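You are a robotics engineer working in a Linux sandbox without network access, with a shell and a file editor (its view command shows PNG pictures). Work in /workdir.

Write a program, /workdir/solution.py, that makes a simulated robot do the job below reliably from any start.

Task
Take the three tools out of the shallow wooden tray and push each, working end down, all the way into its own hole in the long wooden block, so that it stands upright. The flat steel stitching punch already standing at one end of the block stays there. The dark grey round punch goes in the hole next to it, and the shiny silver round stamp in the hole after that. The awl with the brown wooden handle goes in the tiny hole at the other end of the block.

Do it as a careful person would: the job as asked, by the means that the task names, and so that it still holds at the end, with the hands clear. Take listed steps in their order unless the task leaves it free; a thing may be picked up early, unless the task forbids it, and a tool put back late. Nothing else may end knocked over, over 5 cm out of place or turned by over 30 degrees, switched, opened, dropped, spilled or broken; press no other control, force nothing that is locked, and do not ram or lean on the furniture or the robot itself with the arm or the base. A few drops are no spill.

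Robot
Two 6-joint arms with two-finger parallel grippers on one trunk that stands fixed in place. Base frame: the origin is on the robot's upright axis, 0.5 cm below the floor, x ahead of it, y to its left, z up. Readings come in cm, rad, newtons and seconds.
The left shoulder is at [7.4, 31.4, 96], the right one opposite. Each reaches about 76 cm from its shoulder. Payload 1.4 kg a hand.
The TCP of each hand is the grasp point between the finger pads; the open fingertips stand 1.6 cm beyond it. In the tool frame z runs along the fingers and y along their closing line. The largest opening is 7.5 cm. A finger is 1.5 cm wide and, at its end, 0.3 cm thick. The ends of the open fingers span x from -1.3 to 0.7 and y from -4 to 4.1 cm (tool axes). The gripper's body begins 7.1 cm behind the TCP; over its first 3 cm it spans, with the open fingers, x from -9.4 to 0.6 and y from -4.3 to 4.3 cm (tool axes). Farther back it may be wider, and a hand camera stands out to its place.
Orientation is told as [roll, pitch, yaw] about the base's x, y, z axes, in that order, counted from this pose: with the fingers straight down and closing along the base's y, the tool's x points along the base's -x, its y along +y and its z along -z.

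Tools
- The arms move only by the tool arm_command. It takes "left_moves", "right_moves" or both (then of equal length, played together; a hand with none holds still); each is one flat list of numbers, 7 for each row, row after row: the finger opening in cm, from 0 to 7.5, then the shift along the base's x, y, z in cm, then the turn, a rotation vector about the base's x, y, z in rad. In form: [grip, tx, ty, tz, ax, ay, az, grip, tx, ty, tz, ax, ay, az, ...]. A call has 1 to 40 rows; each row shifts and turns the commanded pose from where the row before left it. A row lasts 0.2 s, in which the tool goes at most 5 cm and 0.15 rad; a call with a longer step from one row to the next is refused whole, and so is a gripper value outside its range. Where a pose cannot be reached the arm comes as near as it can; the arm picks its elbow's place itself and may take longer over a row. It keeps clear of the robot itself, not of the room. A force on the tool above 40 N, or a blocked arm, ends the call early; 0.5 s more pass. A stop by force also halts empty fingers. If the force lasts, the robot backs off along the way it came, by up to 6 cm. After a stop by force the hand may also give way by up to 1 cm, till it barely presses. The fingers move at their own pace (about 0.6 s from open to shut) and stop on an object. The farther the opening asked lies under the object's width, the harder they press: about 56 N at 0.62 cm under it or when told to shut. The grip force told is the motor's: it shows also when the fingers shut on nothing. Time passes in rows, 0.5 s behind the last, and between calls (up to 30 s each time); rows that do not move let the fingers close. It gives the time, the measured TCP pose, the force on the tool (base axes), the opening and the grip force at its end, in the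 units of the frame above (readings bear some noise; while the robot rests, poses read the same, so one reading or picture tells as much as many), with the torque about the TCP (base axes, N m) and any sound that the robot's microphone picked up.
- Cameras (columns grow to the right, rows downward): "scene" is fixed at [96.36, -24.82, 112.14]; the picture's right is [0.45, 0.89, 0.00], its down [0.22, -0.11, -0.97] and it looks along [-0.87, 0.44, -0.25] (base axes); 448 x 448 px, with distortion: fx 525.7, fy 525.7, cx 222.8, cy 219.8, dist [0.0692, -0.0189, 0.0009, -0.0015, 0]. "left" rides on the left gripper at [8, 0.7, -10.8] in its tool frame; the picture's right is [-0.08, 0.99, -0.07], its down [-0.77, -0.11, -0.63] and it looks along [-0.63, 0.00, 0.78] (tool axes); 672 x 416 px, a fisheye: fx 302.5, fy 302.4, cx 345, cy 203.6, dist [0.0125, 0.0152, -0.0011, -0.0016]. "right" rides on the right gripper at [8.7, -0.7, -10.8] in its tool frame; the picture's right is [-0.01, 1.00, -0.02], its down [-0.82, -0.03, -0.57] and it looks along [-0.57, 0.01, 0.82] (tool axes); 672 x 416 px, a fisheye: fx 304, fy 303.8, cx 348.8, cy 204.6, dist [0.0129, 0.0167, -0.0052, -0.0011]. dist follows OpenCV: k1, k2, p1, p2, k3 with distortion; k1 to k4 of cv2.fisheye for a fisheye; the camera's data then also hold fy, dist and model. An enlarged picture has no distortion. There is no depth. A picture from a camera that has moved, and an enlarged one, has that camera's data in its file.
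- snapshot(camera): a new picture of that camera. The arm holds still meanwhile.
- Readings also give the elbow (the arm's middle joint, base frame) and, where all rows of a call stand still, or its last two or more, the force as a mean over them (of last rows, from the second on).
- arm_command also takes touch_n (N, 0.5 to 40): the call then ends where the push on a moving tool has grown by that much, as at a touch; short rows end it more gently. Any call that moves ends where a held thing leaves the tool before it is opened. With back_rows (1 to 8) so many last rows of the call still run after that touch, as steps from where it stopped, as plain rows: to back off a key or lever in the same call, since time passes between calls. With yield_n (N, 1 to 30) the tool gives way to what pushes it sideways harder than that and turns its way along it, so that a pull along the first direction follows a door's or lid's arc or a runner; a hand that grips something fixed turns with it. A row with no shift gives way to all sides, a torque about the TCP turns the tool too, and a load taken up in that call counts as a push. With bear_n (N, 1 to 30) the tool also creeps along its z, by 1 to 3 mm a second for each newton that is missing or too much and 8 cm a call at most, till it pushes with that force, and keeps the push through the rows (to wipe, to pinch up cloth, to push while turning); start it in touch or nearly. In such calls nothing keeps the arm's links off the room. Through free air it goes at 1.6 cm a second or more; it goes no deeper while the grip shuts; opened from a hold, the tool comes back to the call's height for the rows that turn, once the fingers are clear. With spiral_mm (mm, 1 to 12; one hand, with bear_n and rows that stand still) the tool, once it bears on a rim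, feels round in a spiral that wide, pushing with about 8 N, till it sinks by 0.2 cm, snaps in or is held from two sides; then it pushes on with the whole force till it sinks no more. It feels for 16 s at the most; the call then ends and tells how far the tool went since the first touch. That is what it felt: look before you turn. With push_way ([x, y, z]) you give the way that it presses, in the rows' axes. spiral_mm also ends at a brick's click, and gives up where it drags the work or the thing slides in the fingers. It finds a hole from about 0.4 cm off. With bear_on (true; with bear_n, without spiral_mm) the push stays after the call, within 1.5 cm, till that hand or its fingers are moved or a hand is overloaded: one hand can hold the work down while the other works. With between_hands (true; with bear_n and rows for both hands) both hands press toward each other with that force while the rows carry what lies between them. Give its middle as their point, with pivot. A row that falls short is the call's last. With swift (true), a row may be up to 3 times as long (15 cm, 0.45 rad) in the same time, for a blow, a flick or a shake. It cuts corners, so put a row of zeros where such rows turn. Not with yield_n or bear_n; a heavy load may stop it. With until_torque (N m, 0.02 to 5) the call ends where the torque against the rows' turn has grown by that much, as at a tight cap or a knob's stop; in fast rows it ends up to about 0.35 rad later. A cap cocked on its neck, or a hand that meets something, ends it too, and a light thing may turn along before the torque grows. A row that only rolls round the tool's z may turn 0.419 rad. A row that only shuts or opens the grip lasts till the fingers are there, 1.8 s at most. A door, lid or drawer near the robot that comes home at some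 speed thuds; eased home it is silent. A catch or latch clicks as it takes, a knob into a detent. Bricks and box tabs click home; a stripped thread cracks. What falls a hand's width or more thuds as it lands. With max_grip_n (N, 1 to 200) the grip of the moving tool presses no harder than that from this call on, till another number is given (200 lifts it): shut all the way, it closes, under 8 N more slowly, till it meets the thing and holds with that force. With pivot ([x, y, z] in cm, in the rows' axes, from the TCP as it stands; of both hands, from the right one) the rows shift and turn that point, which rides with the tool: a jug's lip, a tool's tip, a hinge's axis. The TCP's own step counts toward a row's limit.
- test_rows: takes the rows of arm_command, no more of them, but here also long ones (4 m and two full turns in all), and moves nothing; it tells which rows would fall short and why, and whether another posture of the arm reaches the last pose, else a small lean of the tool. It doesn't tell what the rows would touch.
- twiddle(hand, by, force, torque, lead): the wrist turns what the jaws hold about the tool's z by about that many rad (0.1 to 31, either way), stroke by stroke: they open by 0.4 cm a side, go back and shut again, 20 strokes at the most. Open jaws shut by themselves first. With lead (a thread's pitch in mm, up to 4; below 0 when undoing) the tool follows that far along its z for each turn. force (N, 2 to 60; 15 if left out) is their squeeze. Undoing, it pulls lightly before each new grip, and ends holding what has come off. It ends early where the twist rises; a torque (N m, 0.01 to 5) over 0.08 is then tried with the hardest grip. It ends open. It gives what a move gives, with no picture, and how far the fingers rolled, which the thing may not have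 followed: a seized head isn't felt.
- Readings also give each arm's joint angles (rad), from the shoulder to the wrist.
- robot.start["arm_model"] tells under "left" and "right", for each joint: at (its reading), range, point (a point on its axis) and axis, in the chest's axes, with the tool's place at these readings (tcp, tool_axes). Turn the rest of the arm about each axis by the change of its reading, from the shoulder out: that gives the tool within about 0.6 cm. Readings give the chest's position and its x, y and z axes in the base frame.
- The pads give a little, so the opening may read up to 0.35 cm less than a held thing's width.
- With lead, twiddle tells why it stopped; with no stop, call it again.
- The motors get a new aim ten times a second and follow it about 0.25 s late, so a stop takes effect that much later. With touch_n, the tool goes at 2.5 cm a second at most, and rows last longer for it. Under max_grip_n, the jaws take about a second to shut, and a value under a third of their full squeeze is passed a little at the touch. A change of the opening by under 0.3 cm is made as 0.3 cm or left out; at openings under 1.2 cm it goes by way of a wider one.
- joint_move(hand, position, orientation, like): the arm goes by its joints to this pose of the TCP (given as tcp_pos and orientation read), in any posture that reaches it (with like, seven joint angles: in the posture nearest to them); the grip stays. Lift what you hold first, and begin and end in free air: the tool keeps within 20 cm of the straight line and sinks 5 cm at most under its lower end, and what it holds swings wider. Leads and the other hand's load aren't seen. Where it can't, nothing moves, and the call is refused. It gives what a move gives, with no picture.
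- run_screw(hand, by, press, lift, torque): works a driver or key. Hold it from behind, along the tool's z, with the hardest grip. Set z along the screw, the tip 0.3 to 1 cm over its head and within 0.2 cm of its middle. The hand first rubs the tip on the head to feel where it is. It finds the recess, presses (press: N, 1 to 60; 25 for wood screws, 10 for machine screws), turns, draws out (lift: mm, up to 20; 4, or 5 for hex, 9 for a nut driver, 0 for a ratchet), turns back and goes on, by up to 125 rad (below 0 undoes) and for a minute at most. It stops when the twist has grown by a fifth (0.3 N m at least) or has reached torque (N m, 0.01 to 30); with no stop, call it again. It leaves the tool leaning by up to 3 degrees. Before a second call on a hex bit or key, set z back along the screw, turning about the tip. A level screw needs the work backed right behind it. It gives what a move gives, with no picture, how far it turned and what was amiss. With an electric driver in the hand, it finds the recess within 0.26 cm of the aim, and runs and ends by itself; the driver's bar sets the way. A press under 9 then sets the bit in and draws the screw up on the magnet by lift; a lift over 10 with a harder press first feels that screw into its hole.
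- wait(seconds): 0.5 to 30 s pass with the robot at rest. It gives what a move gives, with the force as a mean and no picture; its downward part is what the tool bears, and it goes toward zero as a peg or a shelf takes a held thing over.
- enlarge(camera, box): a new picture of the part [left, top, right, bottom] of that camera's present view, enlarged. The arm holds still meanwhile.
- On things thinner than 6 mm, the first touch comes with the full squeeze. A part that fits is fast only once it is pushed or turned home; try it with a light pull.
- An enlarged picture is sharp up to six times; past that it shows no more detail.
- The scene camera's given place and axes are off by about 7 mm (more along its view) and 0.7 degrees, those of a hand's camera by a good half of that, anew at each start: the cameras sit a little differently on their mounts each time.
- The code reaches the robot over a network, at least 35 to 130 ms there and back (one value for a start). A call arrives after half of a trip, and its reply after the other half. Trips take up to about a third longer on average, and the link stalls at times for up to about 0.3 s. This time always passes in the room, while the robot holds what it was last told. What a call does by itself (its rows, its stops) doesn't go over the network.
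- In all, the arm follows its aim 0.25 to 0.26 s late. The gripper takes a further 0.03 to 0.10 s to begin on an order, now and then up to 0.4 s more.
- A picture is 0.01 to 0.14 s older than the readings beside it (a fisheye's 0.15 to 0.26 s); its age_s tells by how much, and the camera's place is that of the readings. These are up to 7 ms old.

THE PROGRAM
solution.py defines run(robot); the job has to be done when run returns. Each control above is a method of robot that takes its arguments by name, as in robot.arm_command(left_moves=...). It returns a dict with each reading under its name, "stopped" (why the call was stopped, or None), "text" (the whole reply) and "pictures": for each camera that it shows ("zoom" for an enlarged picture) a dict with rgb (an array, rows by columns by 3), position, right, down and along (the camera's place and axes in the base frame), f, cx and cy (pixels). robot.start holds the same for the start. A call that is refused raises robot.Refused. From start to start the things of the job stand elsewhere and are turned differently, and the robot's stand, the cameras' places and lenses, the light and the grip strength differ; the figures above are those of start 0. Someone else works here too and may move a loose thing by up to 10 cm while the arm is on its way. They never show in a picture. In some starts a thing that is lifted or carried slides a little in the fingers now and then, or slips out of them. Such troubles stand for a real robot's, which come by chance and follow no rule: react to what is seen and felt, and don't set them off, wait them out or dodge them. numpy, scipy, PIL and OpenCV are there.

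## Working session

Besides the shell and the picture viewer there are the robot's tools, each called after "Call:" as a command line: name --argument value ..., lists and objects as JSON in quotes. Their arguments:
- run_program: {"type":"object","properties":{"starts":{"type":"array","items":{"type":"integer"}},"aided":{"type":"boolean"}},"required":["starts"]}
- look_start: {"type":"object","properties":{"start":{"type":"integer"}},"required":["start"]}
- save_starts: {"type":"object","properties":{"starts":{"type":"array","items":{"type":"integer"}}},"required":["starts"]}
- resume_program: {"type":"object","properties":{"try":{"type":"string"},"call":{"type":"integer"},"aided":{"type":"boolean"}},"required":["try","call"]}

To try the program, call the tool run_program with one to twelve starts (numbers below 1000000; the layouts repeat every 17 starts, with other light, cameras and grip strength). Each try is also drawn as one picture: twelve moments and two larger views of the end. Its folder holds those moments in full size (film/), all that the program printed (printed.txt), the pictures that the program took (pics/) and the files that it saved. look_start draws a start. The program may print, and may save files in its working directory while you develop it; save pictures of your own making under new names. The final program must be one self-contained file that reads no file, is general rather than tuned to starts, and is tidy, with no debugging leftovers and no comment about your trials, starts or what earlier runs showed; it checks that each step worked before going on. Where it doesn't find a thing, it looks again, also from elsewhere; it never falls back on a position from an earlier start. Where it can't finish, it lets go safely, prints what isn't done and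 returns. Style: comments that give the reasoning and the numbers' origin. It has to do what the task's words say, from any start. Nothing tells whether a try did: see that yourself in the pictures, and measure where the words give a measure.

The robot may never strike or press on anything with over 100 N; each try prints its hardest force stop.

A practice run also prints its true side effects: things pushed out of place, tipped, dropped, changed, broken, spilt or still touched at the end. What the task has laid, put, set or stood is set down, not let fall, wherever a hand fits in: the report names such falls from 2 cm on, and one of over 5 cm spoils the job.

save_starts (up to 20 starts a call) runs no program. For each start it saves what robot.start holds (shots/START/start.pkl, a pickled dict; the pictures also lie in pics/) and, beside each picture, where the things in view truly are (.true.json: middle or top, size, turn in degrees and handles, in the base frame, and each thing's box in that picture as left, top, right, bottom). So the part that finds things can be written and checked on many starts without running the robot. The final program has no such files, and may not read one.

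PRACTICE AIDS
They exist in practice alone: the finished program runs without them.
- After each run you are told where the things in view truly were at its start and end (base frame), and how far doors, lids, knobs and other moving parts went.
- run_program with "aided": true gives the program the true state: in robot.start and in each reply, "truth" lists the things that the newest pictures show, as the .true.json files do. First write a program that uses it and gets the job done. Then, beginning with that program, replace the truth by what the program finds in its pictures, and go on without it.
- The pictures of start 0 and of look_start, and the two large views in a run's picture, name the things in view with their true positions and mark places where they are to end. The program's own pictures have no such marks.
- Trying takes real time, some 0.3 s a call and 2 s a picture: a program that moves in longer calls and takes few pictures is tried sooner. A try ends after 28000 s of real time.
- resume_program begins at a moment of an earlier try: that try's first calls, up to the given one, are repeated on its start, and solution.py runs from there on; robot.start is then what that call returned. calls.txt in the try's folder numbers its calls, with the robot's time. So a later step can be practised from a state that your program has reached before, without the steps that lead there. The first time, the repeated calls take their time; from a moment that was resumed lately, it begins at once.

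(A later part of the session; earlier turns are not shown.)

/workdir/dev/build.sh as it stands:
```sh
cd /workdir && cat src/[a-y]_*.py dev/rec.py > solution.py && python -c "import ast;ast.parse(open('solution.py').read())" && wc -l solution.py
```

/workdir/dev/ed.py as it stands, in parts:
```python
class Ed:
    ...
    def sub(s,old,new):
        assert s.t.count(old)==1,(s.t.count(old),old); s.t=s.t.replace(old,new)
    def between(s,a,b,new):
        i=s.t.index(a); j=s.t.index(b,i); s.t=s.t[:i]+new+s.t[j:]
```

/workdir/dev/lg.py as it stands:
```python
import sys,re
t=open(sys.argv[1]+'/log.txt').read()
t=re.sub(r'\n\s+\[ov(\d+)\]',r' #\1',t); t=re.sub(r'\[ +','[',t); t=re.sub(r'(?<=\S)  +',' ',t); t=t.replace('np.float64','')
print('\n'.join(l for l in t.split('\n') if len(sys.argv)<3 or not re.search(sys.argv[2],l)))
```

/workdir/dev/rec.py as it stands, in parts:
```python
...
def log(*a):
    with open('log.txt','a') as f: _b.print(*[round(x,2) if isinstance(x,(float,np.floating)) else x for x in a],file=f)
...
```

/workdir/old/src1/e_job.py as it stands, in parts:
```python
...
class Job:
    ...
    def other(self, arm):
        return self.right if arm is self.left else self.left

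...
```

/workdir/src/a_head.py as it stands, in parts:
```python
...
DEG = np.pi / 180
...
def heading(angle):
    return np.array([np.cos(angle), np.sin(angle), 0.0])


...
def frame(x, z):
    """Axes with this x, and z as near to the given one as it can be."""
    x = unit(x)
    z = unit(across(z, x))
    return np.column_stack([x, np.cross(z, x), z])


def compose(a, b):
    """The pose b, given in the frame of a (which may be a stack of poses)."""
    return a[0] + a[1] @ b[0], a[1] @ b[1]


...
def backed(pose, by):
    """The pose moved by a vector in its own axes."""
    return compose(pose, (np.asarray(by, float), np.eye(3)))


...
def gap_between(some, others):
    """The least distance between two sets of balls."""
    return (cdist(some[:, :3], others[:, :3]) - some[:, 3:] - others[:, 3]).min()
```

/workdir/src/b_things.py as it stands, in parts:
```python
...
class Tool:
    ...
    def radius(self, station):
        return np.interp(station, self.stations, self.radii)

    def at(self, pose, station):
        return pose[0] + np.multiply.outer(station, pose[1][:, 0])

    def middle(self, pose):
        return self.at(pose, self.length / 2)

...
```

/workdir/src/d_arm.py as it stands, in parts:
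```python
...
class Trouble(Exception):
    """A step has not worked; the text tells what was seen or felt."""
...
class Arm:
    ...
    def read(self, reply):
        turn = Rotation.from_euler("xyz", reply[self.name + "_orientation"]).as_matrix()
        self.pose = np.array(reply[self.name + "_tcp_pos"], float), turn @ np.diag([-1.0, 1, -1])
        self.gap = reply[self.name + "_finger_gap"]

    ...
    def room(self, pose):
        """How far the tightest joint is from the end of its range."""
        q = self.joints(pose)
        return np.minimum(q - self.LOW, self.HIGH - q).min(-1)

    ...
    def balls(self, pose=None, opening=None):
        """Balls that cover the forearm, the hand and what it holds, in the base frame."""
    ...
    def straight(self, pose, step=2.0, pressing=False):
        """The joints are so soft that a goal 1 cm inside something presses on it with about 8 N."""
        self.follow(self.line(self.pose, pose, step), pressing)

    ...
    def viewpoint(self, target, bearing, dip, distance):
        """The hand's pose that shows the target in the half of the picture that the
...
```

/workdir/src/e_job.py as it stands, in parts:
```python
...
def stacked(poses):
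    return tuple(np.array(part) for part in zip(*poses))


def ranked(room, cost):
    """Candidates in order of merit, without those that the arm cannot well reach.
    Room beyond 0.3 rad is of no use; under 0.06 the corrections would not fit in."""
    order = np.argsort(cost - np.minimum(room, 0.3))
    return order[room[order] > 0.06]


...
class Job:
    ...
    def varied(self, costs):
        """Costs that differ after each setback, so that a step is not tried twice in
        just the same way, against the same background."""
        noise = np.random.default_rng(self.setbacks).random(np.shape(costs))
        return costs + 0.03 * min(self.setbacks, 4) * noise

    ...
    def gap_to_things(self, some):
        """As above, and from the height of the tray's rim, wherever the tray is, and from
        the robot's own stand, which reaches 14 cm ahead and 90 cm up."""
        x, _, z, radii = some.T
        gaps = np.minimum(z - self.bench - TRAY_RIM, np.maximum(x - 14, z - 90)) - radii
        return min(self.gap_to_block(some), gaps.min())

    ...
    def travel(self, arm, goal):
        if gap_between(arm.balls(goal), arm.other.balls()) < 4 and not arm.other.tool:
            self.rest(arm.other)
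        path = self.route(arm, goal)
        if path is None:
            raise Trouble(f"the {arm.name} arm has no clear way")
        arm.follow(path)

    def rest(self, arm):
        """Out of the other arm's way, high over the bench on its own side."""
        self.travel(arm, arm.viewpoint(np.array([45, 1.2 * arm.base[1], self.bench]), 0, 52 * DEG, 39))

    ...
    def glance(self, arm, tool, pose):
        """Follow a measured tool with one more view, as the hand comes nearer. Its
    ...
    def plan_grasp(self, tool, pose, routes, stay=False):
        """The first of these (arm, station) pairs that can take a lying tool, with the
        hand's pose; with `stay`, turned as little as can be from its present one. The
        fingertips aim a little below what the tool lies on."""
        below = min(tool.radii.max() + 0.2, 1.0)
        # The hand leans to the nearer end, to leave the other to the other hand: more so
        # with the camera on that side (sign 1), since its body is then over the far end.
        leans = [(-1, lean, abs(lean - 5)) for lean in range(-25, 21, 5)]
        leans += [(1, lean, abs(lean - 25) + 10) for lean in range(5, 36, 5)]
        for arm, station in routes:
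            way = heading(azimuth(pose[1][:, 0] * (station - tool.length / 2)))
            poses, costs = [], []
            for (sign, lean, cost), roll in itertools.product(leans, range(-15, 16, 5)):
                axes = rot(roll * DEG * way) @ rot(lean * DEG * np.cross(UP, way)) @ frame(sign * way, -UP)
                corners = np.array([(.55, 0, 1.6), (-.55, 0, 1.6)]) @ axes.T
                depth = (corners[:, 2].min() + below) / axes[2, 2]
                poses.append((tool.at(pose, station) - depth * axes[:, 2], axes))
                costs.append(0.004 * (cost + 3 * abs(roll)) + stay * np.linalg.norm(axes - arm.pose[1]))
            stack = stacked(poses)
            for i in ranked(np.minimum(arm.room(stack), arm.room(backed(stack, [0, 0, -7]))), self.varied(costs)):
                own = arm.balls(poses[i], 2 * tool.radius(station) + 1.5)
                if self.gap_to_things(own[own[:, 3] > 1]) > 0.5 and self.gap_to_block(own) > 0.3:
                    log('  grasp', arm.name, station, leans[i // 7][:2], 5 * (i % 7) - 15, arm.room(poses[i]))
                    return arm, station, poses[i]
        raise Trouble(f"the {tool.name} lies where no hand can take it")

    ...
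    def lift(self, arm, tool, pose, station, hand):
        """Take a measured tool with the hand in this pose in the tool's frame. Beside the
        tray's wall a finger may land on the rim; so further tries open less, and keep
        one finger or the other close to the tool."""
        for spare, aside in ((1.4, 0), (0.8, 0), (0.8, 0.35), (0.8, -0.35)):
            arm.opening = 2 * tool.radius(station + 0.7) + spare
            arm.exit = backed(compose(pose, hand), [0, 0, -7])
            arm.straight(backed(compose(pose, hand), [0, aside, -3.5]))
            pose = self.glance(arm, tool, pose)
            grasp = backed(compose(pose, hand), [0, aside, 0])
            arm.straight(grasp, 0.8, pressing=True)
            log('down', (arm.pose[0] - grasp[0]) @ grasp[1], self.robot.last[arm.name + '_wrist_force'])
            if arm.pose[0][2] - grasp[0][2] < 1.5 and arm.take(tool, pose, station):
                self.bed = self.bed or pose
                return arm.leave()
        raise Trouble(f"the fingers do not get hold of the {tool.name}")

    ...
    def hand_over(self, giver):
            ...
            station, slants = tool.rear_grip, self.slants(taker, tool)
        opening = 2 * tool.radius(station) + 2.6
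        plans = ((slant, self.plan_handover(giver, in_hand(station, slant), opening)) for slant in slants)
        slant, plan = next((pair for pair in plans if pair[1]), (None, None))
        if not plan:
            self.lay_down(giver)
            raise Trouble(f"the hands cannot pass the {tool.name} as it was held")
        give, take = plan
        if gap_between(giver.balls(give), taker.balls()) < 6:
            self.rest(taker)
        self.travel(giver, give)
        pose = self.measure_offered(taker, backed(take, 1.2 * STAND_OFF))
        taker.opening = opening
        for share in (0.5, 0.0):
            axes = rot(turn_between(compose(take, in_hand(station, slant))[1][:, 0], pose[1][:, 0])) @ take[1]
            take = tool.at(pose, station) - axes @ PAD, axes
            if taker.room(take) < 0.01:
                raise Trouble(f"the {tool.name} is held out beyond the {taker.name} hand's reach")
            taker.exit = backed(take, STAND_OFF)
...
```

```bash
cd /workdir && cp -r src old/src6 && python - <<'E'
exec(open('dev/ed.py').read())
with Ed('e_job') as e:
    e.sub("""        if gap_between(arm.balls(goal), arm.other.balls()) < 4 and not arm.other.tool:
            self.rest(arm.other)""","""        \"\"\"Go to a pose. If the other hand is idle, it makes room for the work there.\"\"\"
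        if gap_between(arm.balls(goal), arm.other.balls()) < 12 and not arm.other.tool:
            self.rest(arm.other)""")
    e.sub("""        if gap_between(giver.balls(give), taker.balls()) < 6:
            self.rest(taker)
""","")
    e.sub("""        below = min(tool.radii.max() + 0.2, 1.0)
""","""        floor = (tool.at(pose, tool.stations)[:, 2] - tool.radii).min()
""")
    e.sub("""            poses, costs = [], []
            for (sign, lean, cost), roll""","""            below = min(tool.at(pose, station)[2] - floor + 0.3, 1.5)
            poses, costs = [], []
            for (sign, lean, cost), roll""")
    e.between('''        """Take a measured tool with the hand''','''            arm.straight(grasp, 0.8, pressing=True)''','''        """Take a measured tool with the hand in this pose in the tool's frame. The fingers
        may ride up over it, or land on the tray's rim; so further tries go deeper, open
        less, and keep one finger or the other close to the tool."""
        for spare, aside, deeper in ((1.4, 0, 0), (1.0, 0, 0.6), (0.8, 0.35, 0.6), (0.8, -0.35, 0.6)):
            arm.opening = 2 * tool.radius(station + 0.7) + spare
            arm.exit = backed(compose(pose, hand), [0, 0, -7])
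            arm.straight(backed(compose(pose, hand), [0, aside, -3.5]))
            pose = self.glance(arm, tool, pose)
            grasp = backed(compose(pose, hand), [0, aside, 0])
''')
    e.sub("arm.straight(grasp, 0.8, pressing=True)","arm.straight(backed(grasp, [0, 0, deeper]), 0.8, pressing=True)")
E
cat dev/ed.py; grep -n "def lift" -A 20 src/e_job.py
```

```text
class Ed:
    def __init__(s,name): s.p=f'/workdir/src/{name}.py'; s.t=open(s.p).read()
    def __enter__(s): return s
    def __exit__(s,k,*a):
        if not k: open(s.p,'w').write(s.t)
    def sub(s,old,new):
        assert s.t.count(old)==1,(s.t.count(old),old); s.t=s.t.replace(old,new)
    def between(s,a,b,new):
        i=s.t.index(a); j=s.t.index(b,i); s.t=s.t[:i]+new+s.t[j:]
298:    def lift(self, arm, tool, pose, station, hand):
299-        """Take a measured tool with the hand in this pose in the tool's frame. The fingers
300-        may ride up over it, or land on the tray's rim; so further tries go deeper, open
301-        less, and keep one finger or the other close to the tool."""
302-        for spare, aside, deeper in ((1.4, 0, 0), (1.0, 0, 0.6), (0.8, 0.35, 0.6), (0.8, -0.35, 0.6)):
303-            arm.opening = 2 * tool.radius(station + 0.7) + spare
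304-            arm.exit = backed(compose(pose, hand), [0, 0, -7])
305-            arm.straight(backed(compose(pose, hand), [0, aside, -3.5]))
306-            pose = self.glance(arm, tool, pose)
307-            grasp = backed(compose(pose, hand), [0, aside, 0])
308-            arm.straight(backed(grasp, [0, 0, deeper]), 0.8, pressing=True)
309-            log('down', (arm.pose[0] - grasp[0]) @ grasp[1], self.robot.last[arm.name + '_wrist_force'])
310-            if arm.pose[0][2] - grasp[0][2] < 1.5 and arm.take(tool, pose, station):
311-                self.bed = self.bed or pose
312-                return arm.leave()
313-        raise Trouble(f"the fingers do not get hold of the {tool.name}")
314-
315-    def lay_down(self, arm):
316-        """Put the held tool back where it lay, or else in front of the block: working
317-        end first, and as near to level as the hand allows."""
318-        self.rest(arm.other)
```

```bash
cd /workdir && python - <<'E'
exec(open('dev/ed.py').read())
with Ed('e_job') as e:
    e.between('''    def examine(self, arm, tool, pose):''','''        arm.opening = 7.5
        self.travel(arm, post)''','''    def plan_look(self, arms, tool, pose):
        """The first of these arms that can look at a lying tool from close by, with the hand's
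        pose. Broadside is best: seen along its length, it may have an end behind the tray's wall."""
        options = list(itertools.product(np.arange(-120, 121, 15) * DEG, range(45, 86, 10)))
        costs = [0.25 * abs(heading(bearing) @ pose[1][:, 0]) + 0.002 * abs(dip - 68) for bearing, dip in options]
        for arm in arms:
            posts = [arm.viewpoint(tool.middle(pose), bearing, dip * DEG, 24) for bearing, dip in options]
            for i in ranked(arm.room(stacked(posts)), self.varied(costs)):
                if self.gap_to_things(arm.balls(posts[i], 7.5)) > 2:
                    log('  examine', arm.name, round(options[i][0] / DEG), options[i][1], arm.room(posts[i]))
                    return arm, posts[i]
        raise Trouble(f"no hand gets a close look at the {tool.name}")

    def examine(self, arm, tool, pose):
        """Make sure of a tool that was seen from afar, and of which end is which."""
        self.hint = tool.middle(pose)
        self.mirages.append(self.hint)
        arm, post = self.plan_look((arm, arm.other), tool, pose)
''')
E
sh dev/build.sh
```

```text
1614 solution.py
```

Call:
run_program --starts '[212,219,220,214,117,221]'

```text
start 212: the program ran to its end; ended at 558 s after 223 calls; force stops 0; side effects: none; picture: runs/021_start212/film.png
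truly, at the start (base frame, cm): round hole punch middle [50.5, 1.6, 81.3], turned -77.0 degrees; round hole punch hole top [50.4, -26.5, 81.0], turned -77.0 degrees; star stamp middle [51.9, -3.9, 81.3], turned -77.0 degrees; star stamp hole top [51.6, -31.1, 81.0], turned -77.0 degrees; scratch awl middle [53.0, -6.3, 82.0], turned 147.0 degrees; awl hole top [52.7, -35.8, 81.0], turned -77.0 degrees; stitching punch middle [49.3, -21.8, 86.5], turned 103.0 degrees; tool block middle [51.0, -28.8, 82.2], turned -77.0 degrees; finished work tray middle [52.5, -3.0, 81.4], turned -77.0 degrees; waxed thread middle [62.9, -42.1, 80.3]; opened needle packet middle [68.9, -11.9, 80.3], its own corners [[65.4, -8.5, 80.3], [65.8, -15.7, 80.3], [72.4, -15.4, 80.3], [72.0, -8.2, 80.3]], 100% lying open
truly, at the end (base frame, cm): round hole punch middle [50.6, -26.4, 86.0], turned -105.0 degrees; round hole punch hole top [50.5, -26.4, 81.0], turned -77.0 degrees; star stamp middle [51.8, -31.2, 86.3], turned -93.0 degrees; star stamp hole top [51.6, -31.1, 81.0], turned -77.0 degrees; scratch awl middle [53.0, -35.7, 86.8], turned 103.0 degrees; awl hole top [52.7, -35.8, 81.0], turned -77.0 degrees; stitching punch middle [49.4, -21.8, 86.5], turned 103.0 degrees; tool block middle [51.0, -28.8, 82.2], turned -77.0 degrees; spare harness needle middle [62.5, -29.6, 80.3], turned -149.0 degrees; spare harness needle middle [62.4, -28.8, 80.3], turned -134.0 degrees; spare harness needle middle [60.5, -21.7, 80.3], turned -118.0 degrees; waxed thread middle [62.9, -42.1, 80.3]; broken needle point middle [63.9, -24.9, 80.3], turned -49.0 degrees; car key fob unlock button middle [69.7, -34.8, 81.8], slid to -0.0 (shut 0.0, open 0.1); finished work tray middle [51.7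, -3.1, 81.4], turned -79.0 degrees; car key fob lock button middle [70.3, -36.0, 81.8], slid to -0.0 (shut 0.0, open 0.1)
truly, parts that move: car key fob unlock button slides from 0 (shut) to 1 (open) mm: -0 at the start, -0 to -0 on the way, -0 at the end; car key fob lock button slides from 0 (shut) to 1 (open) mm: -0 at the start, -0 to -0 on the way, -0 at the end; clamp screw turns from 0 (shut) to 720 (open) degrees: 0 at the start, 0 to 0 on the way, 0 at the end; clamp jaw slides from 0 (shut) to 8 (open) mm: 0 at the start, 0 to 0 on the way, 0 at the end
the awl is held out beyond the right hand's reach
the awl is held out beyond the right hand's reach
the round punch has slipped out of the fingers

start 219: the program ran to its end; ended at 476 s after 192 calls; force stops 0; side effects: none; picture: runs/021_start219/film.png
truly, at the start (base frame, cm): round hole punch middle [47.1, 4.7, 80.8], turned -101.0 degrees; round hole punch hole top [51.3, -26.7, 80.5], turned -67.0 degrees; star stamp middle [46.1, -1.2, 80.8], turned -101.0 degrees; star stamp hole top [53.2, -31.1, 80.5], turned -67.0 degrees; scratch awl middle [46.4, -4.8, 81.5], turned 25.0 degrees; awl hole top [55.0, -35.5, 80.5], turned -67.0 degrees; stitching punch middle [49.5, -22.3, 86.0], turned 127.0 degrees; tool block middle [52.2, -28.9, 81.7], turned -67.0 degrees; finished work tray middle [47.1, -1.6, 80.9], turned -101.0 degrees; leather offcut middle [65.9, 26.1, 79.8], turned 4.0 degrees; clamp jaw middle [65.8, 17.6, 88.3], slid to 0.0 (shut 0.0, open 0.8); punching pad middle [69.7, 45.5, 83.2], turned -88.0 degrees; waxed thread middle [67.3, -30.7, 79.9]; granite slab middle [69.7, 45.5, 81.2], turned -85.0 degrees
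truly, at the end (base frame, cm): round hole punch middle [51.4, -26.4, 85.5], turned -124.0 degrees; round hole punch hole top [51.3, -26.7, 80.5], turned -67.0 degrees; star stamp middle [53.4, -31.2, 85.7], turned -126.0 degrees; star stamp hole top [53.2, -31.1, 80.5], turned -67.0 degrees; scratch awl middle [55.5, -35.5, 86.2], turned 100.0 degrees; awl hole top [55.0, -35.5, 80.5], turned -67.0 degrees; stitching punch middle [49.5, -22.3, 86.0], turned 127.0 degrees; tool block middle [52.3, -28.9, 81.7], turned -67.0 degrees; clamp jaw middle [65.8, 17.6, 88.3], slid to 0.0 (shut 0.0, open 0.8); waxed thread middle [67.3, -30.7, 79.9]; finished work tray middle [46.7, -1.3, 80.9], turned -101.0 degrees; punching pad middle [69.7, 45.5, 83.2], turned -88.0 degrees; harness needle middle [69.5, -30.1, 79.7], turned 54.0 degrees; granite slab middle [69.7, 45.5, 81.2], turned -85.0 degrees; spare harness needle middle [57.8, -7.3, 79.7], turned -73.0 degrees
truly, parts that move: clamp jaw slides from 0 (shut) to 8 (open) mm: 0 at the start, 0 to 0 on the way, 0 at the end; clamp screw turns from 0 (shut) to 720 (open) degrees: 0 at the start, 0 to 0 on the way, 0 at the end; car key fob lock button slides from 0 (shut) to 1 (open) mm: -0 at the start, -0 to -0 on the way, -0 at the end; car key fob unlock button slides from 0 (shut) to 1 (open) mm: -0 at the start, -0 to -0 on the way, -0 at the end; thread burner button slides from 0 (shut) to 2 (open) mm: -0 at the start, -0 to -0 on the way, -0 at the end; pliers handle turns from 11 (shut) to 0 (open) degrees: 11 at the start, 11 to 11 on the way, 11 at the end

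start 220: the program ran to its end; ended at 518 s after 217 calls; force stops 0; side effects: none; picture: runs/021_start220/film.png
truly, at the start (base frame, cm): round hole punch middle [44.9, 4.0, 80.6], turned -96.0 degrees; round hole punch hole top [46.5, -23.2, 80.3], turned -88.0 degrees; star stamp middle [44.5, -1.6, 80.6], turned -96.0 degrees; star stamp hole top [46.7, -28.0, 80.3], turned -88.0 degrees; scratch awl middle [44.7, -4.3, 81.3], turned 128.0 degrees; awl hole top [46.9, -32.8, 80.3], turned -88.0 degrees; stitching punch middle [46.3, -18.4, 85.8], turned 92.0 degrees; tool block middle [46.6, -25.6, 81.5], turned -88.0 degrees; spare harness needle middle [58.5, -26.8, 79.6], turned -82.0 degrees; finished work tray middle [45.3, -1.0, 80.7], turned -96.0 degrees; waxed thread middle [58.4, -40.5, 79.6]; thread burner middle [53.4, -52.0, 80.4], turned -55.0 degrees; thread burner button middle [54.2, -53.1, 81.3], slid to -0.0 (shut 0.0, open 0.2); leather key fob holder middle [67.3, -32.7, 80.7], turned -151.0 degrees; opened needle packet middle [64.3, -10.0, 79.6], its own corners [[60.8, -6.7, 79.6], [61.3, -13.8, 79.6], [67.9, -13.4, 79.6], [67.4, -6.2, 79.6]], 100% lying open; bone folder middle [67.8, -18.0, 79.9], turned -28.0 degrees
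truly, at the end (base frame, cm): round hole punch middle [46.6, -23.2, 85.4], turned -156.0 degrees; round hole punch hole top [46.5, -23.2, 80.3], turned -88.0 degrees; star stamp middle [46.8, -28.0, 85.6], turned -175.0 degrees; star stamp hole top [46.7, -28.0, 80.3], turned -88.0 degrees; scratch awl middle [47.2, -32.4, 86.1], turned 98.0 degrees; awl hole top [46.9, -32.8, 80.3], turned -88.0 degrees; stitching punch middle [46.3, -18.4, 85.8], turned 92.0 degrees; tool block middle [46.6, -25.6, 81.5], turned -88.0 degrees; thread burner middle [53.4, -52.0, 80.4], turned -55.0 degrees; spare harness needle middle [54.3, -23.2, 79.6], turned -43.0 degrees; waxed thread middle [58.4, -40.5, 79.6]; spare harness needle middle [58.5, -26.8, 79.6], turned -82.0 degrees; spare harness needle middle [56.9, -19.1, 79.6], turned -116.0 degrees; car key fob unlock button middle [65.5, -32.9, 81.1], slid to -0.0 (shut 0.0, open 0.1); broken needle point middle [58.0, -15.3, 79.6], turned -107.0 degrees; car key fob lock button middle [66.2, -34.1, 81.1], slid to -0.0 (shut 0.0, open 0.1)
truly, parts that move: thread burner button slides from 0 (shut) to 2 (open) mm: -0 at the start, -0 to -0 on the way, -0 at the end; car key fob unlock button slides from 0 (shut) to 1 (open) mm: -0 at the start, -0 to -0 on the way, -0 at the end; car key fob lock button slides from 0 (shut) to 1 (open) mm: -0 at the start, -0 to -0 on the way, -0 at the end; clamp screw turns from 0 (shut) to 720 (open) degrees: 0 at the start, 0 to 0 on the way, 0 at the end; clamp jaw slides from 0 (shut) to 8 (open) mm: 0 at the start, 0 to 0 on the way, 0 at the end
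the right hand got no firm hold of the awl
the round stamp is no longer where it was seen

start 214: the program ran to its end; ended at 409 s after 179 calls; force stops 0; side effects: none; picture: runs/021_start214/film.png
truly, at the start (base frame, cm): round hole punch middle [50.4, 27.8, 81.3], turned -103.0 degrees; round hole punch hole top [53.1, -3.5, 80.9], turned -102.0 degrees; star stamp middle [49.0, 21.8, 81.3], turned -103.0 degrees; star stamp hole top [52.1, -8.2, 80.9], turned -102.0 degrees; scratch awl middle [49.1, 18.0, 82.0], turned 155.0 degrees; awl hole top [51.1, -12.9, 80.9], turned -102.0 degrees; stitching punch middle [54.1, 1.2, 86.5], turned -102.0 degrees; tool block middle [52.6, -5.9, 82.2], turned -102.0 degrees; finished work tray middle [50.1, 21.4, 81.5], turned -103.0 degrees; clamp screw middle [68.6, -3.7, 88.7], turned to 0.0 degrees (shut 0.0, open 720.0)
truly, at the end (base frame, cm): round hole punch middle [53.2, -3.5, 86.0], turned 31.0 degrees; round hole punch hole top [53.1, -3.5, 80.9], turned -102.0 degrees; star stamp middle [52.3, -8.2, 86.2], turned 22.0 degrees; star stamp hole top [52.1, -8.2, 80.9], turned -102.0 degrees; scratch awl middle [51.4, -12.9, 86.7], turned 121.0 degrees; awl hole top [51.2, -12.9, 80.9], turned -102.0 degrees; stitching punch middle [54.1, 1.2, 86.5], turned -102.0 degrees; finished work tray middle [50.0, 21.2, 81.5], turned -103.0 degrees; waxed thread middle [64.1, -42.5, 80.3]; spare harness needle middle [62.1, -24.7, 80.2], turned -58.0 degrees; spare harness needle middle [64.6, -29.1, 80.2], turned -90.0 degrees; thread burner middle [62.8, -57.6, 81.0], turned -81.0 degrees; tool block middle [52.6, -5.9, 82.2], turned -102.0 degrees; car key fob lock button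 middle [69.8, -35.3, 81.8], slid to -0.0 (shut 0.0, open 0.1); broken needle point middle [65.6, -21.4, 80.2], turned -118.0 degrees; spare harness needle middle [67.8, -27.1, 80.2], turned -115.0 degrees
truly, parts that move: clamp screw turns from 0 (shut) to 720 (open) degrees: 0 at the start, 0 to 0 on the way, 0 at the end; car key fob unlock button slides from 0 (shut) to 1 (open) mm: -0 at the start, -0 to -0 on the way, -0 at the end; car key fob lock button slides from 0 (shut) to 1 (open) mm: -0 at the start, -0 to -0 on the way, -0 at the end; thread burner button slides from 0 (shut) to 2 (open) mm: -0 at the start, -0 to -0 on the way, -0 at the end; clamp jaw slides from 0 (shut) to 8 (open) mm: 0 at the start, 0 to 0 on the way, 0 at the end; red key loop ring turns from -140 (shut) to 140 (open) degrees: -0 at the start, -0 to -0 on the way, -0 at the end; red key loop rivet slides from 0 (shut) to 2 (open) mm: 0 at the start, 0 to 0 on the way, 0 at the end

start 117: the program ran to its end; ended at 483 s after 216 calls; force stops 0; side effects: none; picture: runs/021_start117/film.png
truly, at the start (base frame, cm): round hole punch middle [47.1, 4.7, 80.8], turned -101.0 degrees; round hole punch hole top [51.3, -26.7, 80.5], turned -67.0 degrees; star stamp middle [46.1, -1.2, 80.8], turned -101.0 degrees; star stamp hole top [53.2, -31.1, 80.5], turned -67.0 degrees; scratch awl middle [46.4, -4.8, 81.5], turned 25.0 degrees; awl hole top [55.0, -35.5, 80.5], turned -67.0 degrees; stitching punch middle [49.5, -22.3, 86.0], turned 127.0 degrees; tool block middle [52.2, -28.9, 81.7], turned -67.0 degrees; finished work tray middle [47.1, -1.6, 80.9], turned -101.0 degrees; waxed thread middle [67.3, -30.7, 79.9]; leather offcut middle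 [65.9, 26.1, 79.8], turned 4.0 degrees; clamp jaw middle [65.8, 17.6, 88.3], slid to 0.0 (shut 0.0, open 0.8); punching pad middle [69.7, 45.5, 83.2], turned -88.0 degrees; granite slab middle [69.7, 45.5, 81.2], turned -85.0 degrees
truly, at the end (base frame, cm): round hole punch middle [51.5, -26.7, 85.5], turned -86.0 degrees; round hole punch hole top [51.3, -26.7, 80.5], turned -67.0 degrees; star stamp middle [53.4, -31.2, 85.7], turned -120.0 degrees; star stamp hole top [53.2, -31.1, 80.5], turned -67.0 degrees; scratch awl middle [55.3, -35.6, 86.2], turned 100.0 degrees; awl hole top [55.0, -35.5, 80.5], turned -67.0 degrees; stitching punch middle [49.5, -22.3, 86.0], turned 127.0 degrees; tool block middle [52.3, -28.9, 81.7], turned -67.0 degrees; clamp jaw middle [65.8, 17.6, 88.3], slid to 0.0 (shut 0.0, open 0.8); waxed thread middle [67.3, -30.7, 79.9]; leather offcut middle [65.9, 26.1, 79.8], turned 4.0 degrees; finished work tray middle [47.1, -1.5, 80.9], turned -101.0 degrees; harness needle middle [69.5, -30.1, 79.7], turned 54.0 degrees; punching pad middle [69.7, 45.5, 83.2], turned -88.0 degrees; spare harness needle middle [57.8, -7.3, 79.7], turned -73.0 degrees; spare harness needle middle [62.0, -11.0, 79.7], turned -96.0 degrees
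truly, parts that move: clamp jaw slides from 0 (shut) to 8 (open) mm: 0 at the start, 0 to 0 on the way, 0 at the end; clamp screw turns from 0 (shut) to 720 (open) degrees: 0 at the start, 0 to 0 on the way, 0 at the end; car key fob unlock button slides from 0 (shut) to 1 (open) mm: -0 at the start, -0 to -0 on the way, -0 at the end; car key fob lock button slides from 0 (shut) to 1 (open) mm: -0 at the start, -0 to -0 on the way, -0 at the end; thread burner button slides from 0 (shut) to 2 (open) mm: -0 at the start, -0 to -0 on the way, -0 at the end; pliers handle turns from 11 (shut) to 0 (open) degrees: 11 at the start, 11 to 11 on the way, 11 at the end
the round punch is no longer where it was seen

start 221: the program ran to its end; ended at 456 s after 191 calls; force stops 0; side effects: none; picture: runs/021_start221/film.png
truly, at the start (base frame, cm): round hole punch middle [40.2, 27.8, 81.5], turned -96.0 degrees; round hole punch hole top [46.7, 1.3, 81.3], turned -91.0 degrees; star stamp middle [39.7, 22.1, 81.5], turned -96.0 degrees; star stamp hole top [46.6, -3.5, 81.3], turned -91.0 degrees; scratch awl middle [39.9, 19.5, 82.2], turned 128.0 degrees; awl hole top [46.5, -8.3, 81.3], turned -91.0 degrees; stitching punch middle [46.8, 6.1, 86.8], turned -99.0 degrees; tool block middle [46.6, -1.1, 82.5], turned -91.0 degrees; finished work tray middle [40.5, 22.8, 81.7], turned -96.0 degrees; clamp screw middle [62.7, 8.4, 89.0], turned to 0.0 degrees (shut 0.0, open 720.0); opened needle packet middle [62.6, 0.6, 80.6], its own corners [[58.5, 3.2, 80.5], [60.3, -3.7, 80.5], [66.7, -2.1, 80.5], [64.9, 4.9, 80.5]], 100% lying open; clamp jaw middle [61.8, 16.1, 89.1], slid to 0.0 (shut 0.0, open 0.8)
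truly, at the end (base frame, cm): round hole punch middle [46.4, 1.0, 86.3], turned -148.0 degrees; round hole punch hole top [46.7, 1.3, 81.3], turned -91.0 degrees; star stamp middle [46.7, -3.4, 86.5], turned 33.0 degrees; star stamp hole top [46.6, -3.5, 81.3], turned -91.0 degrees; scratch awl middle [46.7, -8.2, 87.0], turned 91.0 degrees; awl hole top [46.5, -8.3, 81.3], turned -91.0 degrees; stitching punch middle [46.8, 6.1, 86.8], turned -99.0 degrees; finished work tray middle [40.6, 23.3, 81.7], turned -96.0 degrees; leather offcut middle [57.4, 22.8, 80.6], turned 19.0 degrees; clamp jaw middle [61.8, 16.1, 89.1], slid to 0.0 (shut 0.0, open 0.8); punching pad middle [64.7, 44.1, 83.6], turned -86.0 degrees; granite slab middle [64.7, 44.1, 81.9], turned -83.0 degrees; spare harness needle middle [60.2, -17.6, 80.5], turned -63.0 degrees; thread burner middle [65.4, -45.8, 81.3], turned -72.0 degrees; tool block middle [46.6, -1.1, 82.5], turned -91.0 degrees; waxed thread middle [68.5, -33.7, 80.6]
truly, parts that move: clamp screw turns from 0 (shut) to 720 (open) degrees: 0 at the start, 0 to 0 on the way, 0 at the end; clamp jaw slides from 0 (shut) to 8 (open) mm: 0 at the start, 0 to 0 on the way, 0 at the end; thread burner button slides from 0 (shut) to 2 (open) mm: -0 at the start, -0 to -0 on the way, -0 at the end; red key loop rivet slides from 0 (shut) to 2 (open) mm: 0 at the start, 0 to 0 on the way, 0 at the end; red key loop ring turns from -140 (shut) to 140 (open) degrees: -0 at the start, -0 to -0 on the way, -0 at the end
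```

```bash
cd /workdir; python dev/st.py 021 | cut -c1-330; python dev/lg.py runs/021_start212 'block |sight|pad|steer|travel' | sed -n 1,34p | cut -c1-240
```

```text
021_start117 cal ['0.84', '0.85'] ["END 483.3 ['round stamp', 'awl', 'round punch']"]
    awl   M.87+.8 M1.05 G1.10 d-0.3 L1.30 M.87+.7 G.75 R2.68 hhiP | S0.65 B0.96 z-3.1 lean1
    stamp M.96+.3 M1.03 G1.06 d-0.6 L0.64 M1.03+.9 G1.17 R0.64 hhhhhhhhhiP | S0.58 B0.84 z-3.1 lean1
    punch M1.17+.6 M1.21 G.28 <<158 punch no longer seen>> M1.16+.5 M1.12 G1.11 d-0.6 L0.92 M1.09+.8 G1.09 R0.90 hiP I.68 I.74 I.98 | S0.81 B0.83 z-3.1 lean0
021_start212 cal ['0.82', '0.75'] ["END 557.9 ['round stamp', 'awl', 'round punch']"]
    awl   M.90+1.3 M.69 G.73 d-0.5 L1.33 M.87+.8 <<43 awl held out beyond right hand's reach>> M.85+.8 <<50 awl held out beyond right hand's reach>> M.90+1.1 G.80 R2.75 hiP | S0.67 B0.98 z-3.1 lean2
    stamp M.96+.4 M.78 G.81 d-0.7 L0.65 M1.09+.7 G1.03 R0.68 hiP | S0.74 B0.88 z-3.1 lean0
    punch M1.08+.3 M1.10 G1.04 d-0.4 L0.88 {slip} <<164 punch slipped out of fingers>> M1.16+.5 M1.28 G1.29 d-0.8 L0.88 M.97+1.0 G.86 R0.92 hiP I.69 I.50 I.98 | S0.84 B0.86 z-3.0 lean0
021_start214 cal ['0.81', '0.87'] ["END 408.8 ['round punch', 'round stamp', 'awl']"]
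    awl   M.98+1.2 M.95 G.97 d-0.4 L1.13 M.60+.3 G.57 R2.70 hhiP | S0.65 B0.98 z-3.1 lean2
    stamp M1.22+.7 M1.17 G1.15 d-0.6 L0.67 M.74+.6 G.76 R0.64 hhhiP | S0.76 B0.83 z-3.2 lean1
    punch M1.11+.8 M1.16 G1.10 d-0.5 L0.93 M.90+.8 G.74 R0.90 hhiP I.97 I.83 I.66 | S0.89 B0.84 z-3.2 lean1
021_start219 cal ['0.74', '0.86'] ["END 476.0 ['round punch', 'round stamp', 'awl']"]
    awl   M.85+.9 M1.03 G1.06 d-0.4 L1.32 M.93+1.2 G.85 R2.69 hhiP | S0.68 B0.96 z-3.1 lean6
    stamp M.97+.3 M1.03 G1.06 d-0.5 L0.64 M1.09+.9 G1.14 R0.64 hhhiP | S0.70 B0.87 z-3.1 lean0
    punch M1.20+.7 M1.26 G1.19 d-0.6 L0.92 M1.12+.8 G1.26 R0.90 hhhiP I.99 I.79 I.80 | S0.88 B0.84 z-3.1 lean4
021_start220 cal ['0.83', '0.82'] ["END 517.5 ['round stamp', 'awl', 'round punch']"]
    awl   M.88+.5 M.92 G.87 d-0.1 L1.26 M.62+.8 G.91 R0.00 <<49 right hand got no firm hold of awl>> M.96+1.2 G.96 R2.72 hhiP | S0.70 B0.97 z-3.1 lean7
    stamp <<93 stamp no longer seen>> M1.05+.6 M1.09 G1.11 d-0.6 L0.64 M.94+1.2 M.97 G.93 R0.67 hhiP | S0.76 B0.87 z-3.2 lean0
    punch M1.10+.6 M1.22 G1.16 d-0.7 L0.90 M.99+.7 M1.19 G1.23 R0.95 hiP I.80 I.60 I.98 | S0.91 B0.84 z-3.2 lean0
021_start221 cal ['0.78', '0.83'] ["END 456.2 ['round stamp', 'awl', 'round punch']"]
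    awl   M.97+.8 M.88 G.82 d-0.2 L1.33 M.90+1.1 G.92 R2.74 hhhiP | S0.65 B0.96 z-3.3 lean2
    stamp M1.10+.4 M1.07 G1.17 d-0.3 L0.67 M.76+.6 G.80 R0.67 hhiP | S0.74 B0.83 z-3.2 lean1
    punch M1.22+.9 M1.27 G1.19 d-0.6 L0.93 M1.16+1.1 G1.10 R0.93 hhiP I.85 I.72 I.96 | S0.84 B0.81 z-3.2 lean7
calibrate 0.82 [-0.32 0.19 -0.15]
calibrate 0.75 [-0.47 0.2 0.36]
===== awl 4.0
block? [48. -13. 80.] 0.84 [51.12 -28.3 83.75] [0. -0. 1.]
    lying awl ((0.72), array([58.8, 0.3, 80.6]))
    lying awl
    lying awl
    lying awl
    lying awl ((0.51), array([59.2, 53. , 80.7]))
    lying awl ((1.01), array([53.1, -5.6, 81.8])) ((0.57), array([52.9, -22. , 82.7]))
  grasp left 5.1 (1, 30) 0 0.49
  examine left -45 45 0.16
    lying awl ((0.97), array([53.3, -6.1, 82.4]))
  posts [array([1.2, 4.6, -1.4]), array([0.5, -2.4, -2.1])] [2.5, 2.5]
measure [(0.9), (0.29)] [(1.69), (0.38)] [52.69 -5.63 82. ] [0.16 0.03 0.3 ] [0.79 -0.61 0.04] [-0.07 -1.33 0.03] [(1.0, 16.0), (0.6100000143051147, 16.0)] #001 #002
  grasp left 5.1 (1, 30) 0 0.43
  posts [array([-0.1, -3.5, -0.3]), array([0.1, 3.5, 0.3])] [2.5, 2.5]
measure [(0.69)] [(1.47)] [53.29 -5.77 81.81] [-0.38 0.26 0.45] [0.8 -0.6 0.04] [-0.37 -0.1 -0.68] [(0.7200000286102295, 17.0), (1.0199999809265137, 16.0)] #003 #004
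  grasp left 5.1 (1, 30) 0 0.36
glance 0.73 [-0.15 -0.41 -0.14] [0.05 0.04 0.09] #005
down [-0.32 0.07 -0.46] [-8.1, 7.3, 0.8]
  take left 1.33 [-4.8, 5.7, 1.4] [2.1, -0.4, 1.6]
  handover [50.8 0.7 91.98] [0.43 -0.75 0.5 ] 0.36 1.45 6 [-0.37 0.91 0.94 0.61 -0.99 0.3 ] [0.2 0.94 0.76 1.03 0.77 0.65]
  posts [array([0.6, -3.6, -1.7]), array([1. , 3.4, -2. ])] [2.5, 2.5]
measure [(0.87), (0.48)] [(1.71), (0.89)] [51.97 -2.35 95.4 ] [1.21 0.96 -0.24] [0.53 -0.71 0.47] [1.14 5.75 -0.73] [] #006 #007
TROUBLE 43 92.5 the awl is held out beyond the right hand's reach
  handover [50.8 -4.41 91.98] [0.43 -0.75 0.5 ] 0.33 1.45 6 [-0.46 1.01 0.76 0.59 -0.94 0.19] [0.1 0.94 0.76 1.13 0.81 0.52]
  posts [array([0.5, -3.6, -1.6]), array([1.1, 3.3, -2. ])] [2.5, 2.5]
measure [(0.85), (0.46)] [(1.73), (0.9)] [52.22 -7.01 95.8 ] [0.97 1.15 0.09] [0.49 -0.72 0.49] [0.59 3.7 -0.38] [] #008 #009
TROUBLE 50 118.7 the awl is held out beyond the right hand's reach
  handover [50.8 -0.69 91.98] [0.43 -0.75 0.5 ] 0.36 1.45 6 [-0.4 0.93 0.9 0.6 -0.98 0.27] [0.17 0.93 0.76 1.05 0.78 0.62]
  posts [array([0.7, -3.6, -1.7]), array([1. , 3.4, -1.9])] [2.5, 2.5]
measure [(0.9), (0.41)] [(1.75), (0.7)] [52.08 -3.76 94.93] [1.13 0.94 -0.17] [0.5 -0.73 0.47] [0.4 3.94 -0.27] [] #010 #011
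glance 0.8 [0.03 -0.16 -0.21] [0.32 -0.55 -0.23] #012
```

```bash
cd /workdir && python dev/lg.py runs/021_start117 'block |travel|posts' | awk '/===== round stamp/{f=1} f' | cut -c1-200 | sed -n 14,75p
```

```text
measure [(1.03), (0.8)] [(1.71), (0.81)] [46.32 -1.01 95.33] [-0.67 -0.39 -0.03] [-0.73 -0.52 0.44] [2.86 -4.23 -1.98] [] #026 #027
glance 1.17 [-0.31 -0. -0.18] [0.29 4.53 -0.2 ] #028
  take right 0.64 [5.8, -3.2, -0.5] [1.4, -1.1, 1.9]
block? [52.25 -29.14 80.23] 0.96 [53.17 -28.7 83.62] [0.02 0.02 1. ]
  insertion right 0.3 0.0 8.87
  observer (60, 20, 36)
sight [0.13 -1.25 3.05] [-0.02 0.04 1. ] [0.61, 0.79] moved [-0.07 -0.31 0.24] #029 #030
    pad [8.62 0.29 0.03]
  steer 1
sight [0.24 -0.04 0.72] [0. -0.01 1. ] [0.53, 0.78] moved [0.06 0.03 0.02] #031 #032
    pad [8.6 0.42 -0.05]
  steer 1
sight [-0.13 -0.1 0.87] [0. 0. 1.] [0.58, 0.8] moved [-0.01 -0.01 0.04] #033 #034
    pad [8.56 0.45 -0.03]
  steer 1
sight [0.06 0.16 -0.22] [-0. -0. 1.] [0.48, 0.69] moved [-0.04 -0.01 -0.66] #035 #036
    pad [9.22 0.42 0.01]
  steer 1
sight [0.08 -0.16 1.3 ] [0.01 -0. 1. ] [0.55, 0.78] moved [0.04 0.03 0.68] #037 #038
    pad [8.53 0.45 -0.03]
  steer 1
sight [-0.07 0.05 -0.29] [-0. 0.01 1. ] [0.48, 0.68] moved [-0.01 -0.05 -0.72] #039 #040
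    pad [9.25 0.47 -0.03]
  steer 1
sight [0.13 -0.01 1.63] [-0. -0.01 1. ] [0.55, 0.78] moved [-0.04 0.03 0.68] #041 #042
    pad [8.57 0.44 0.02]
  steer 1
sight [-0.1 -0.02 -0.35] [0. -0. 1.] [0.5, 0.71] moved [0.02 -0.02 -0.58] #043 #044
    pad [9.15 0.42 -0.02]
  steer 1
sight [0.01 0.03 1.39] [-0. 0.01 1. ] [0.56, 0.72] moved [0. -0.01 0.51] #045 #046
    pad [8.65 0.41 -0. ]
  steer 1
sight [-0.02 -0.08 0.77] [0. -0. 1.] [0.58, 0.76] moved [0.02 0. 0.09] #047 #048
    pad [8.55 0.43 -0.03]
  steer -1
sight [-0.1 -0.11 -1.22] [0. -0.01 1. ] [0.54, 0.84] moved [-0.01 0.01 0.01] #049 #050
    pad [8.54 0.36 -0.01]
  steer -4 [3.2, 0.2, 8.2]
sight [-0.18 -0.14 -3.21] [0. 0. 1.] [0.54, 0.82] moved [-0.04 0.11 -0.03] #051 #052
    pad [8.57 0.37 0.03]
sight [-0.17 -0.1 -3.15] [0. -0.01 1. ] [0.61, 0.81] moved [-0.17 -0.1 -1.15] #053 #054
===== round punch 303.4
    lying round punch ((1.24), array([48.9, 4.4, 78.6])) ((1.06), array([48.6, 4.5, 78.7]))
  grasp left 3.5 (-1, -10) 0 0.45
  examine left -90 45 0.38
    lying round punch ((1.16), array([47.4, 4.5, 81.4])) ((1.13), array([47.2, 4.7, 81.1]))
measure [(1.17), (0.91)] [(2.03), (1.42)] [47.08 4.41 81.55] [-0.14 -0.3 -0.06] [-0.97 0.22 -0.02] [-0.49 -0.13 0.1 ] [(2.08, 0.32), (2.02, 0.45)] #055 #056
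  grasp left 3.5 (-1, -15) 0 0.66
measure [(1.21)] [(2.13)] [47.66 4.33 80.4 ] [-0.27 0.06 1.26] [-0.97 0.23 0. ] [0.08 1.02 0.34] [(1.81, 0.42), (2.06, 0.41)] #057 #058
  grasp left 3.5 (-1, -15) 0 0.67
glance 0.28 [-1.72 2.13 0.46] [0.08 0.45 0.3 ] #059
TROUBLE 158 343.4 the round punch is no longer where it was seen
    lying round punch ((1.12), array([47.1, -2.4, 81.3])) ((1.1), array([45.8, -2. , 82.5]))
  grasp left 3.5 (-1, -20) 0 0.51
  examine left -90 45 0.35
    lying round punch ((1.09), array([48. , -2.2, 81.3])) ((1.04), array([47.6, -2.2, 81.7]))
measure [(1.16), (0.89)] [(1.85), (1.36)] [47.79 -2.54 81.59] [-0.44 -0.26 -0.06] [-0.97 0.23 -0.01] [2.58 0.6 0.69] [(1.99, 0.37), (1.97, 0.47)] #060 #061
  grasp left 3.5 (-1, -20) 0 0.42
measure [(1.12)] [(2.0)] [47.79 -2.46 80.8 ] [0.29 0.08 0.74] [-0.97 0.23 0. ] [0.02 0.46 0.06] [(1.91, 0.46), (2.26, 0.49)] #062 #063
  grasp left 3.5 (-1, -20) 0 0.45
glance 1.11 [-0.26 0.35 0.11] [-0.14 -0.82 -0.38] #064
```

```bash
cd /workdir && python dev/mont.py 4 400 021:117:o033 021:117:o034 021:117:o035 021:117:o036; sed -n 1,200p dev/lib.py
```

```text
import json,glob,sys,time,pickle,os
from PIL import Image
exec(''.join(open(f).read() for f in sorted(glob.glob('/workdir/src/[a-y]_*.py'))))
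def log(*a): pass
def pic(f):
    d=json.load(open(f.replace('.png','.json'))); d['rgb']=np.array(Image.open(f).convert('RGB')); return d
def truth(s):
    th={}
    for c in ['scene','left','right']:
        for t in json.load(open(f'/workdir/shots/{s%17}/pics/000_{c}.true.json'))['things']: th.setdefault(t['name'],t)
    return th
TN={'awl':'scratch awl','round stamp':'star stamp','round punch':'round hole punch'}
def overlay(view,items,crop=True,size=400,edges=False):
    D=[view.drawn(pose,*view.outline(sh,pose,0.12,part))+(sh,) for sh,pose,part in items]
    if crop:
        P=np.vstack([d[0] for d in D]); c=(P.min(0)+P.max(0))/2; w=min((P.max(0)-P.min(0)).max()/2+15,400)
    else: c=view.size/2; w=336
    k=size/(2*w); M=np.array([[k,0,size/2-k*c[0]],[0,k,size/2-k*c[1]]])
    im=cv2.warpAffine(view.rgb.astype(np.uint8),M,(size,size),flags=cv2.INTER_CUBIC)
    if edges:
        for p,wt in zip(view.edges*k+M[:,2],view.weights):
            if 0<=p[0]<size-1 and 0<=p[1]<size-1: im[int(p[1]+.5),int(p[0]+.5)]=(0,255*wt,255)
    for px,n,sh in D:
        b=view.pull(px,n,1.2,sh.signed)[1]
        for p,bb in zip(px*k+M[:,2],b): cv2.circle(im,tuple(np.clip(p*8,-1e5,1e5).round().astype(int)),6,(0,255,0) if bb>0.4 else (255,0,255),-1,cv2.LINE_AA,3)
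    return im
def label(im,t): cv2.putText(im,t,(3,13),0,0.42,(0,255,255),1,cv2.LINE_AA); return im
def sheet(ims,cols,out='/workdir/dev/m.png'):
    ims=list(ims)
    while len(ims)%cols: ims.append(ims[0]*0)
    Image.fromarray(np.vstack([np.hstack(ims[i:i+cols]) for i in range(0,len(ims),cols)])).save(out)
np.set_printoptions(suppress=True,precision=2,linewidth=200)
def hand(d,h): return np.array(d[h+'_tcp_pos'],float),Rotation.from_euler('xyz',d[h+'_orientation']).as_matrix()@np.diag([-1.,1,-1])
def looks(run):
    recs=[json.loads(l) for l in open(run+'/rec.txt')]
    recs=[r for r in recs if r['call']=='enlarge']
    fs=sorted(glob.glob(run+'/pics/*zoom.png'),key=lambda f:int(os.path.basename(f).split('_')[0]))
    for r,f in zip(recs,fs): r['file']=f; r['cam']=r['kw']['camera']; r['T']={t['name']:t for t in r.get('truth') or []}
    return recs
def rectify(v,plane,xr,yr,k):
    X,Y=np.meshgrid(np.arange(xr[0],xr[1],1/k),np.arange(yr[0],yr[1],1/k))
    px=v.pixels(placed(plane,np.stack([X,Y,0*X],-1))).astype(np.float32)
    im=cv2.remap(v.rgb,px[...,0],px[...,1],cv2.INTER_CUBIC)
    return np.clip(im,0,255)
def grid(im,xr,yr,k,st=1):
    im=np.ascontiguousarray(im.astype(np.uint8)); o=im.copy()
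    for x in np.arange(np.ceil(xr[0]/st)*st,xr[1],st):
        cv2.line(o,(int((x-xr[0])*k),0),(int((x-xr[0])*k),9999),(0,255,255),1); cv2.putText(im,f'{x:g}',(int((x-xr[0])*k)+2,10),0,.35,(255,255,0))
    for y in np.arange(np.ceil(yr[0]/st)*st,yr[1],st):
        cv2.line(o,(0,int((y-yr[0])*k)),(9999,int((y-yr[0])*k)),(0,255,255),1); cv2.putText(im,f'{y:g}',(0,int((y-yr[0])*k)-2),0,.35,(255,255,0))
    return cv2.addWeighted(im,.8,o,.2,0)
def scatter(P,xr,yr,title,size=420):
    im=np.full((size,size,3),255,np.uint8); f=lambda x,y:(int((np.clip(x,*xr)-xr[0])/(xr[1]-xr[0])*(size-1)),int((yr[1]-np.clip(y,*yr))/(yr[1]-yr[0])*(size-1)))
    for x in np.linspace(*xr,9)[:-1]: cv2.line(im,f(x,yr[0]),f(x,yr[1]),(220,220,220)); cv2.putText(im,f'{x:.3g}',(f(x,0)[0]+2,size-4),0,.35,(0,0,0))
    for y in np.linspace(*yr,9)[1:-1]: cv2.line(im,f(xr[0],y),f(xr[1],y),(220,220,220)); cv2.putText(im,f'{y:.3g}',(2,f(0,y)[1]-2),0,.35,(0,0,0))
    for x,y,c,r in P: cv2.circle(im,f(x,y),r,c,1,cv2.LINE_AA)
    cv2.putText(im,title,(60,14),0,.5,(0,0,0)); cv2.rectangle(im,(0,0),(size-1,size-1),(0,0,0)); return im
```

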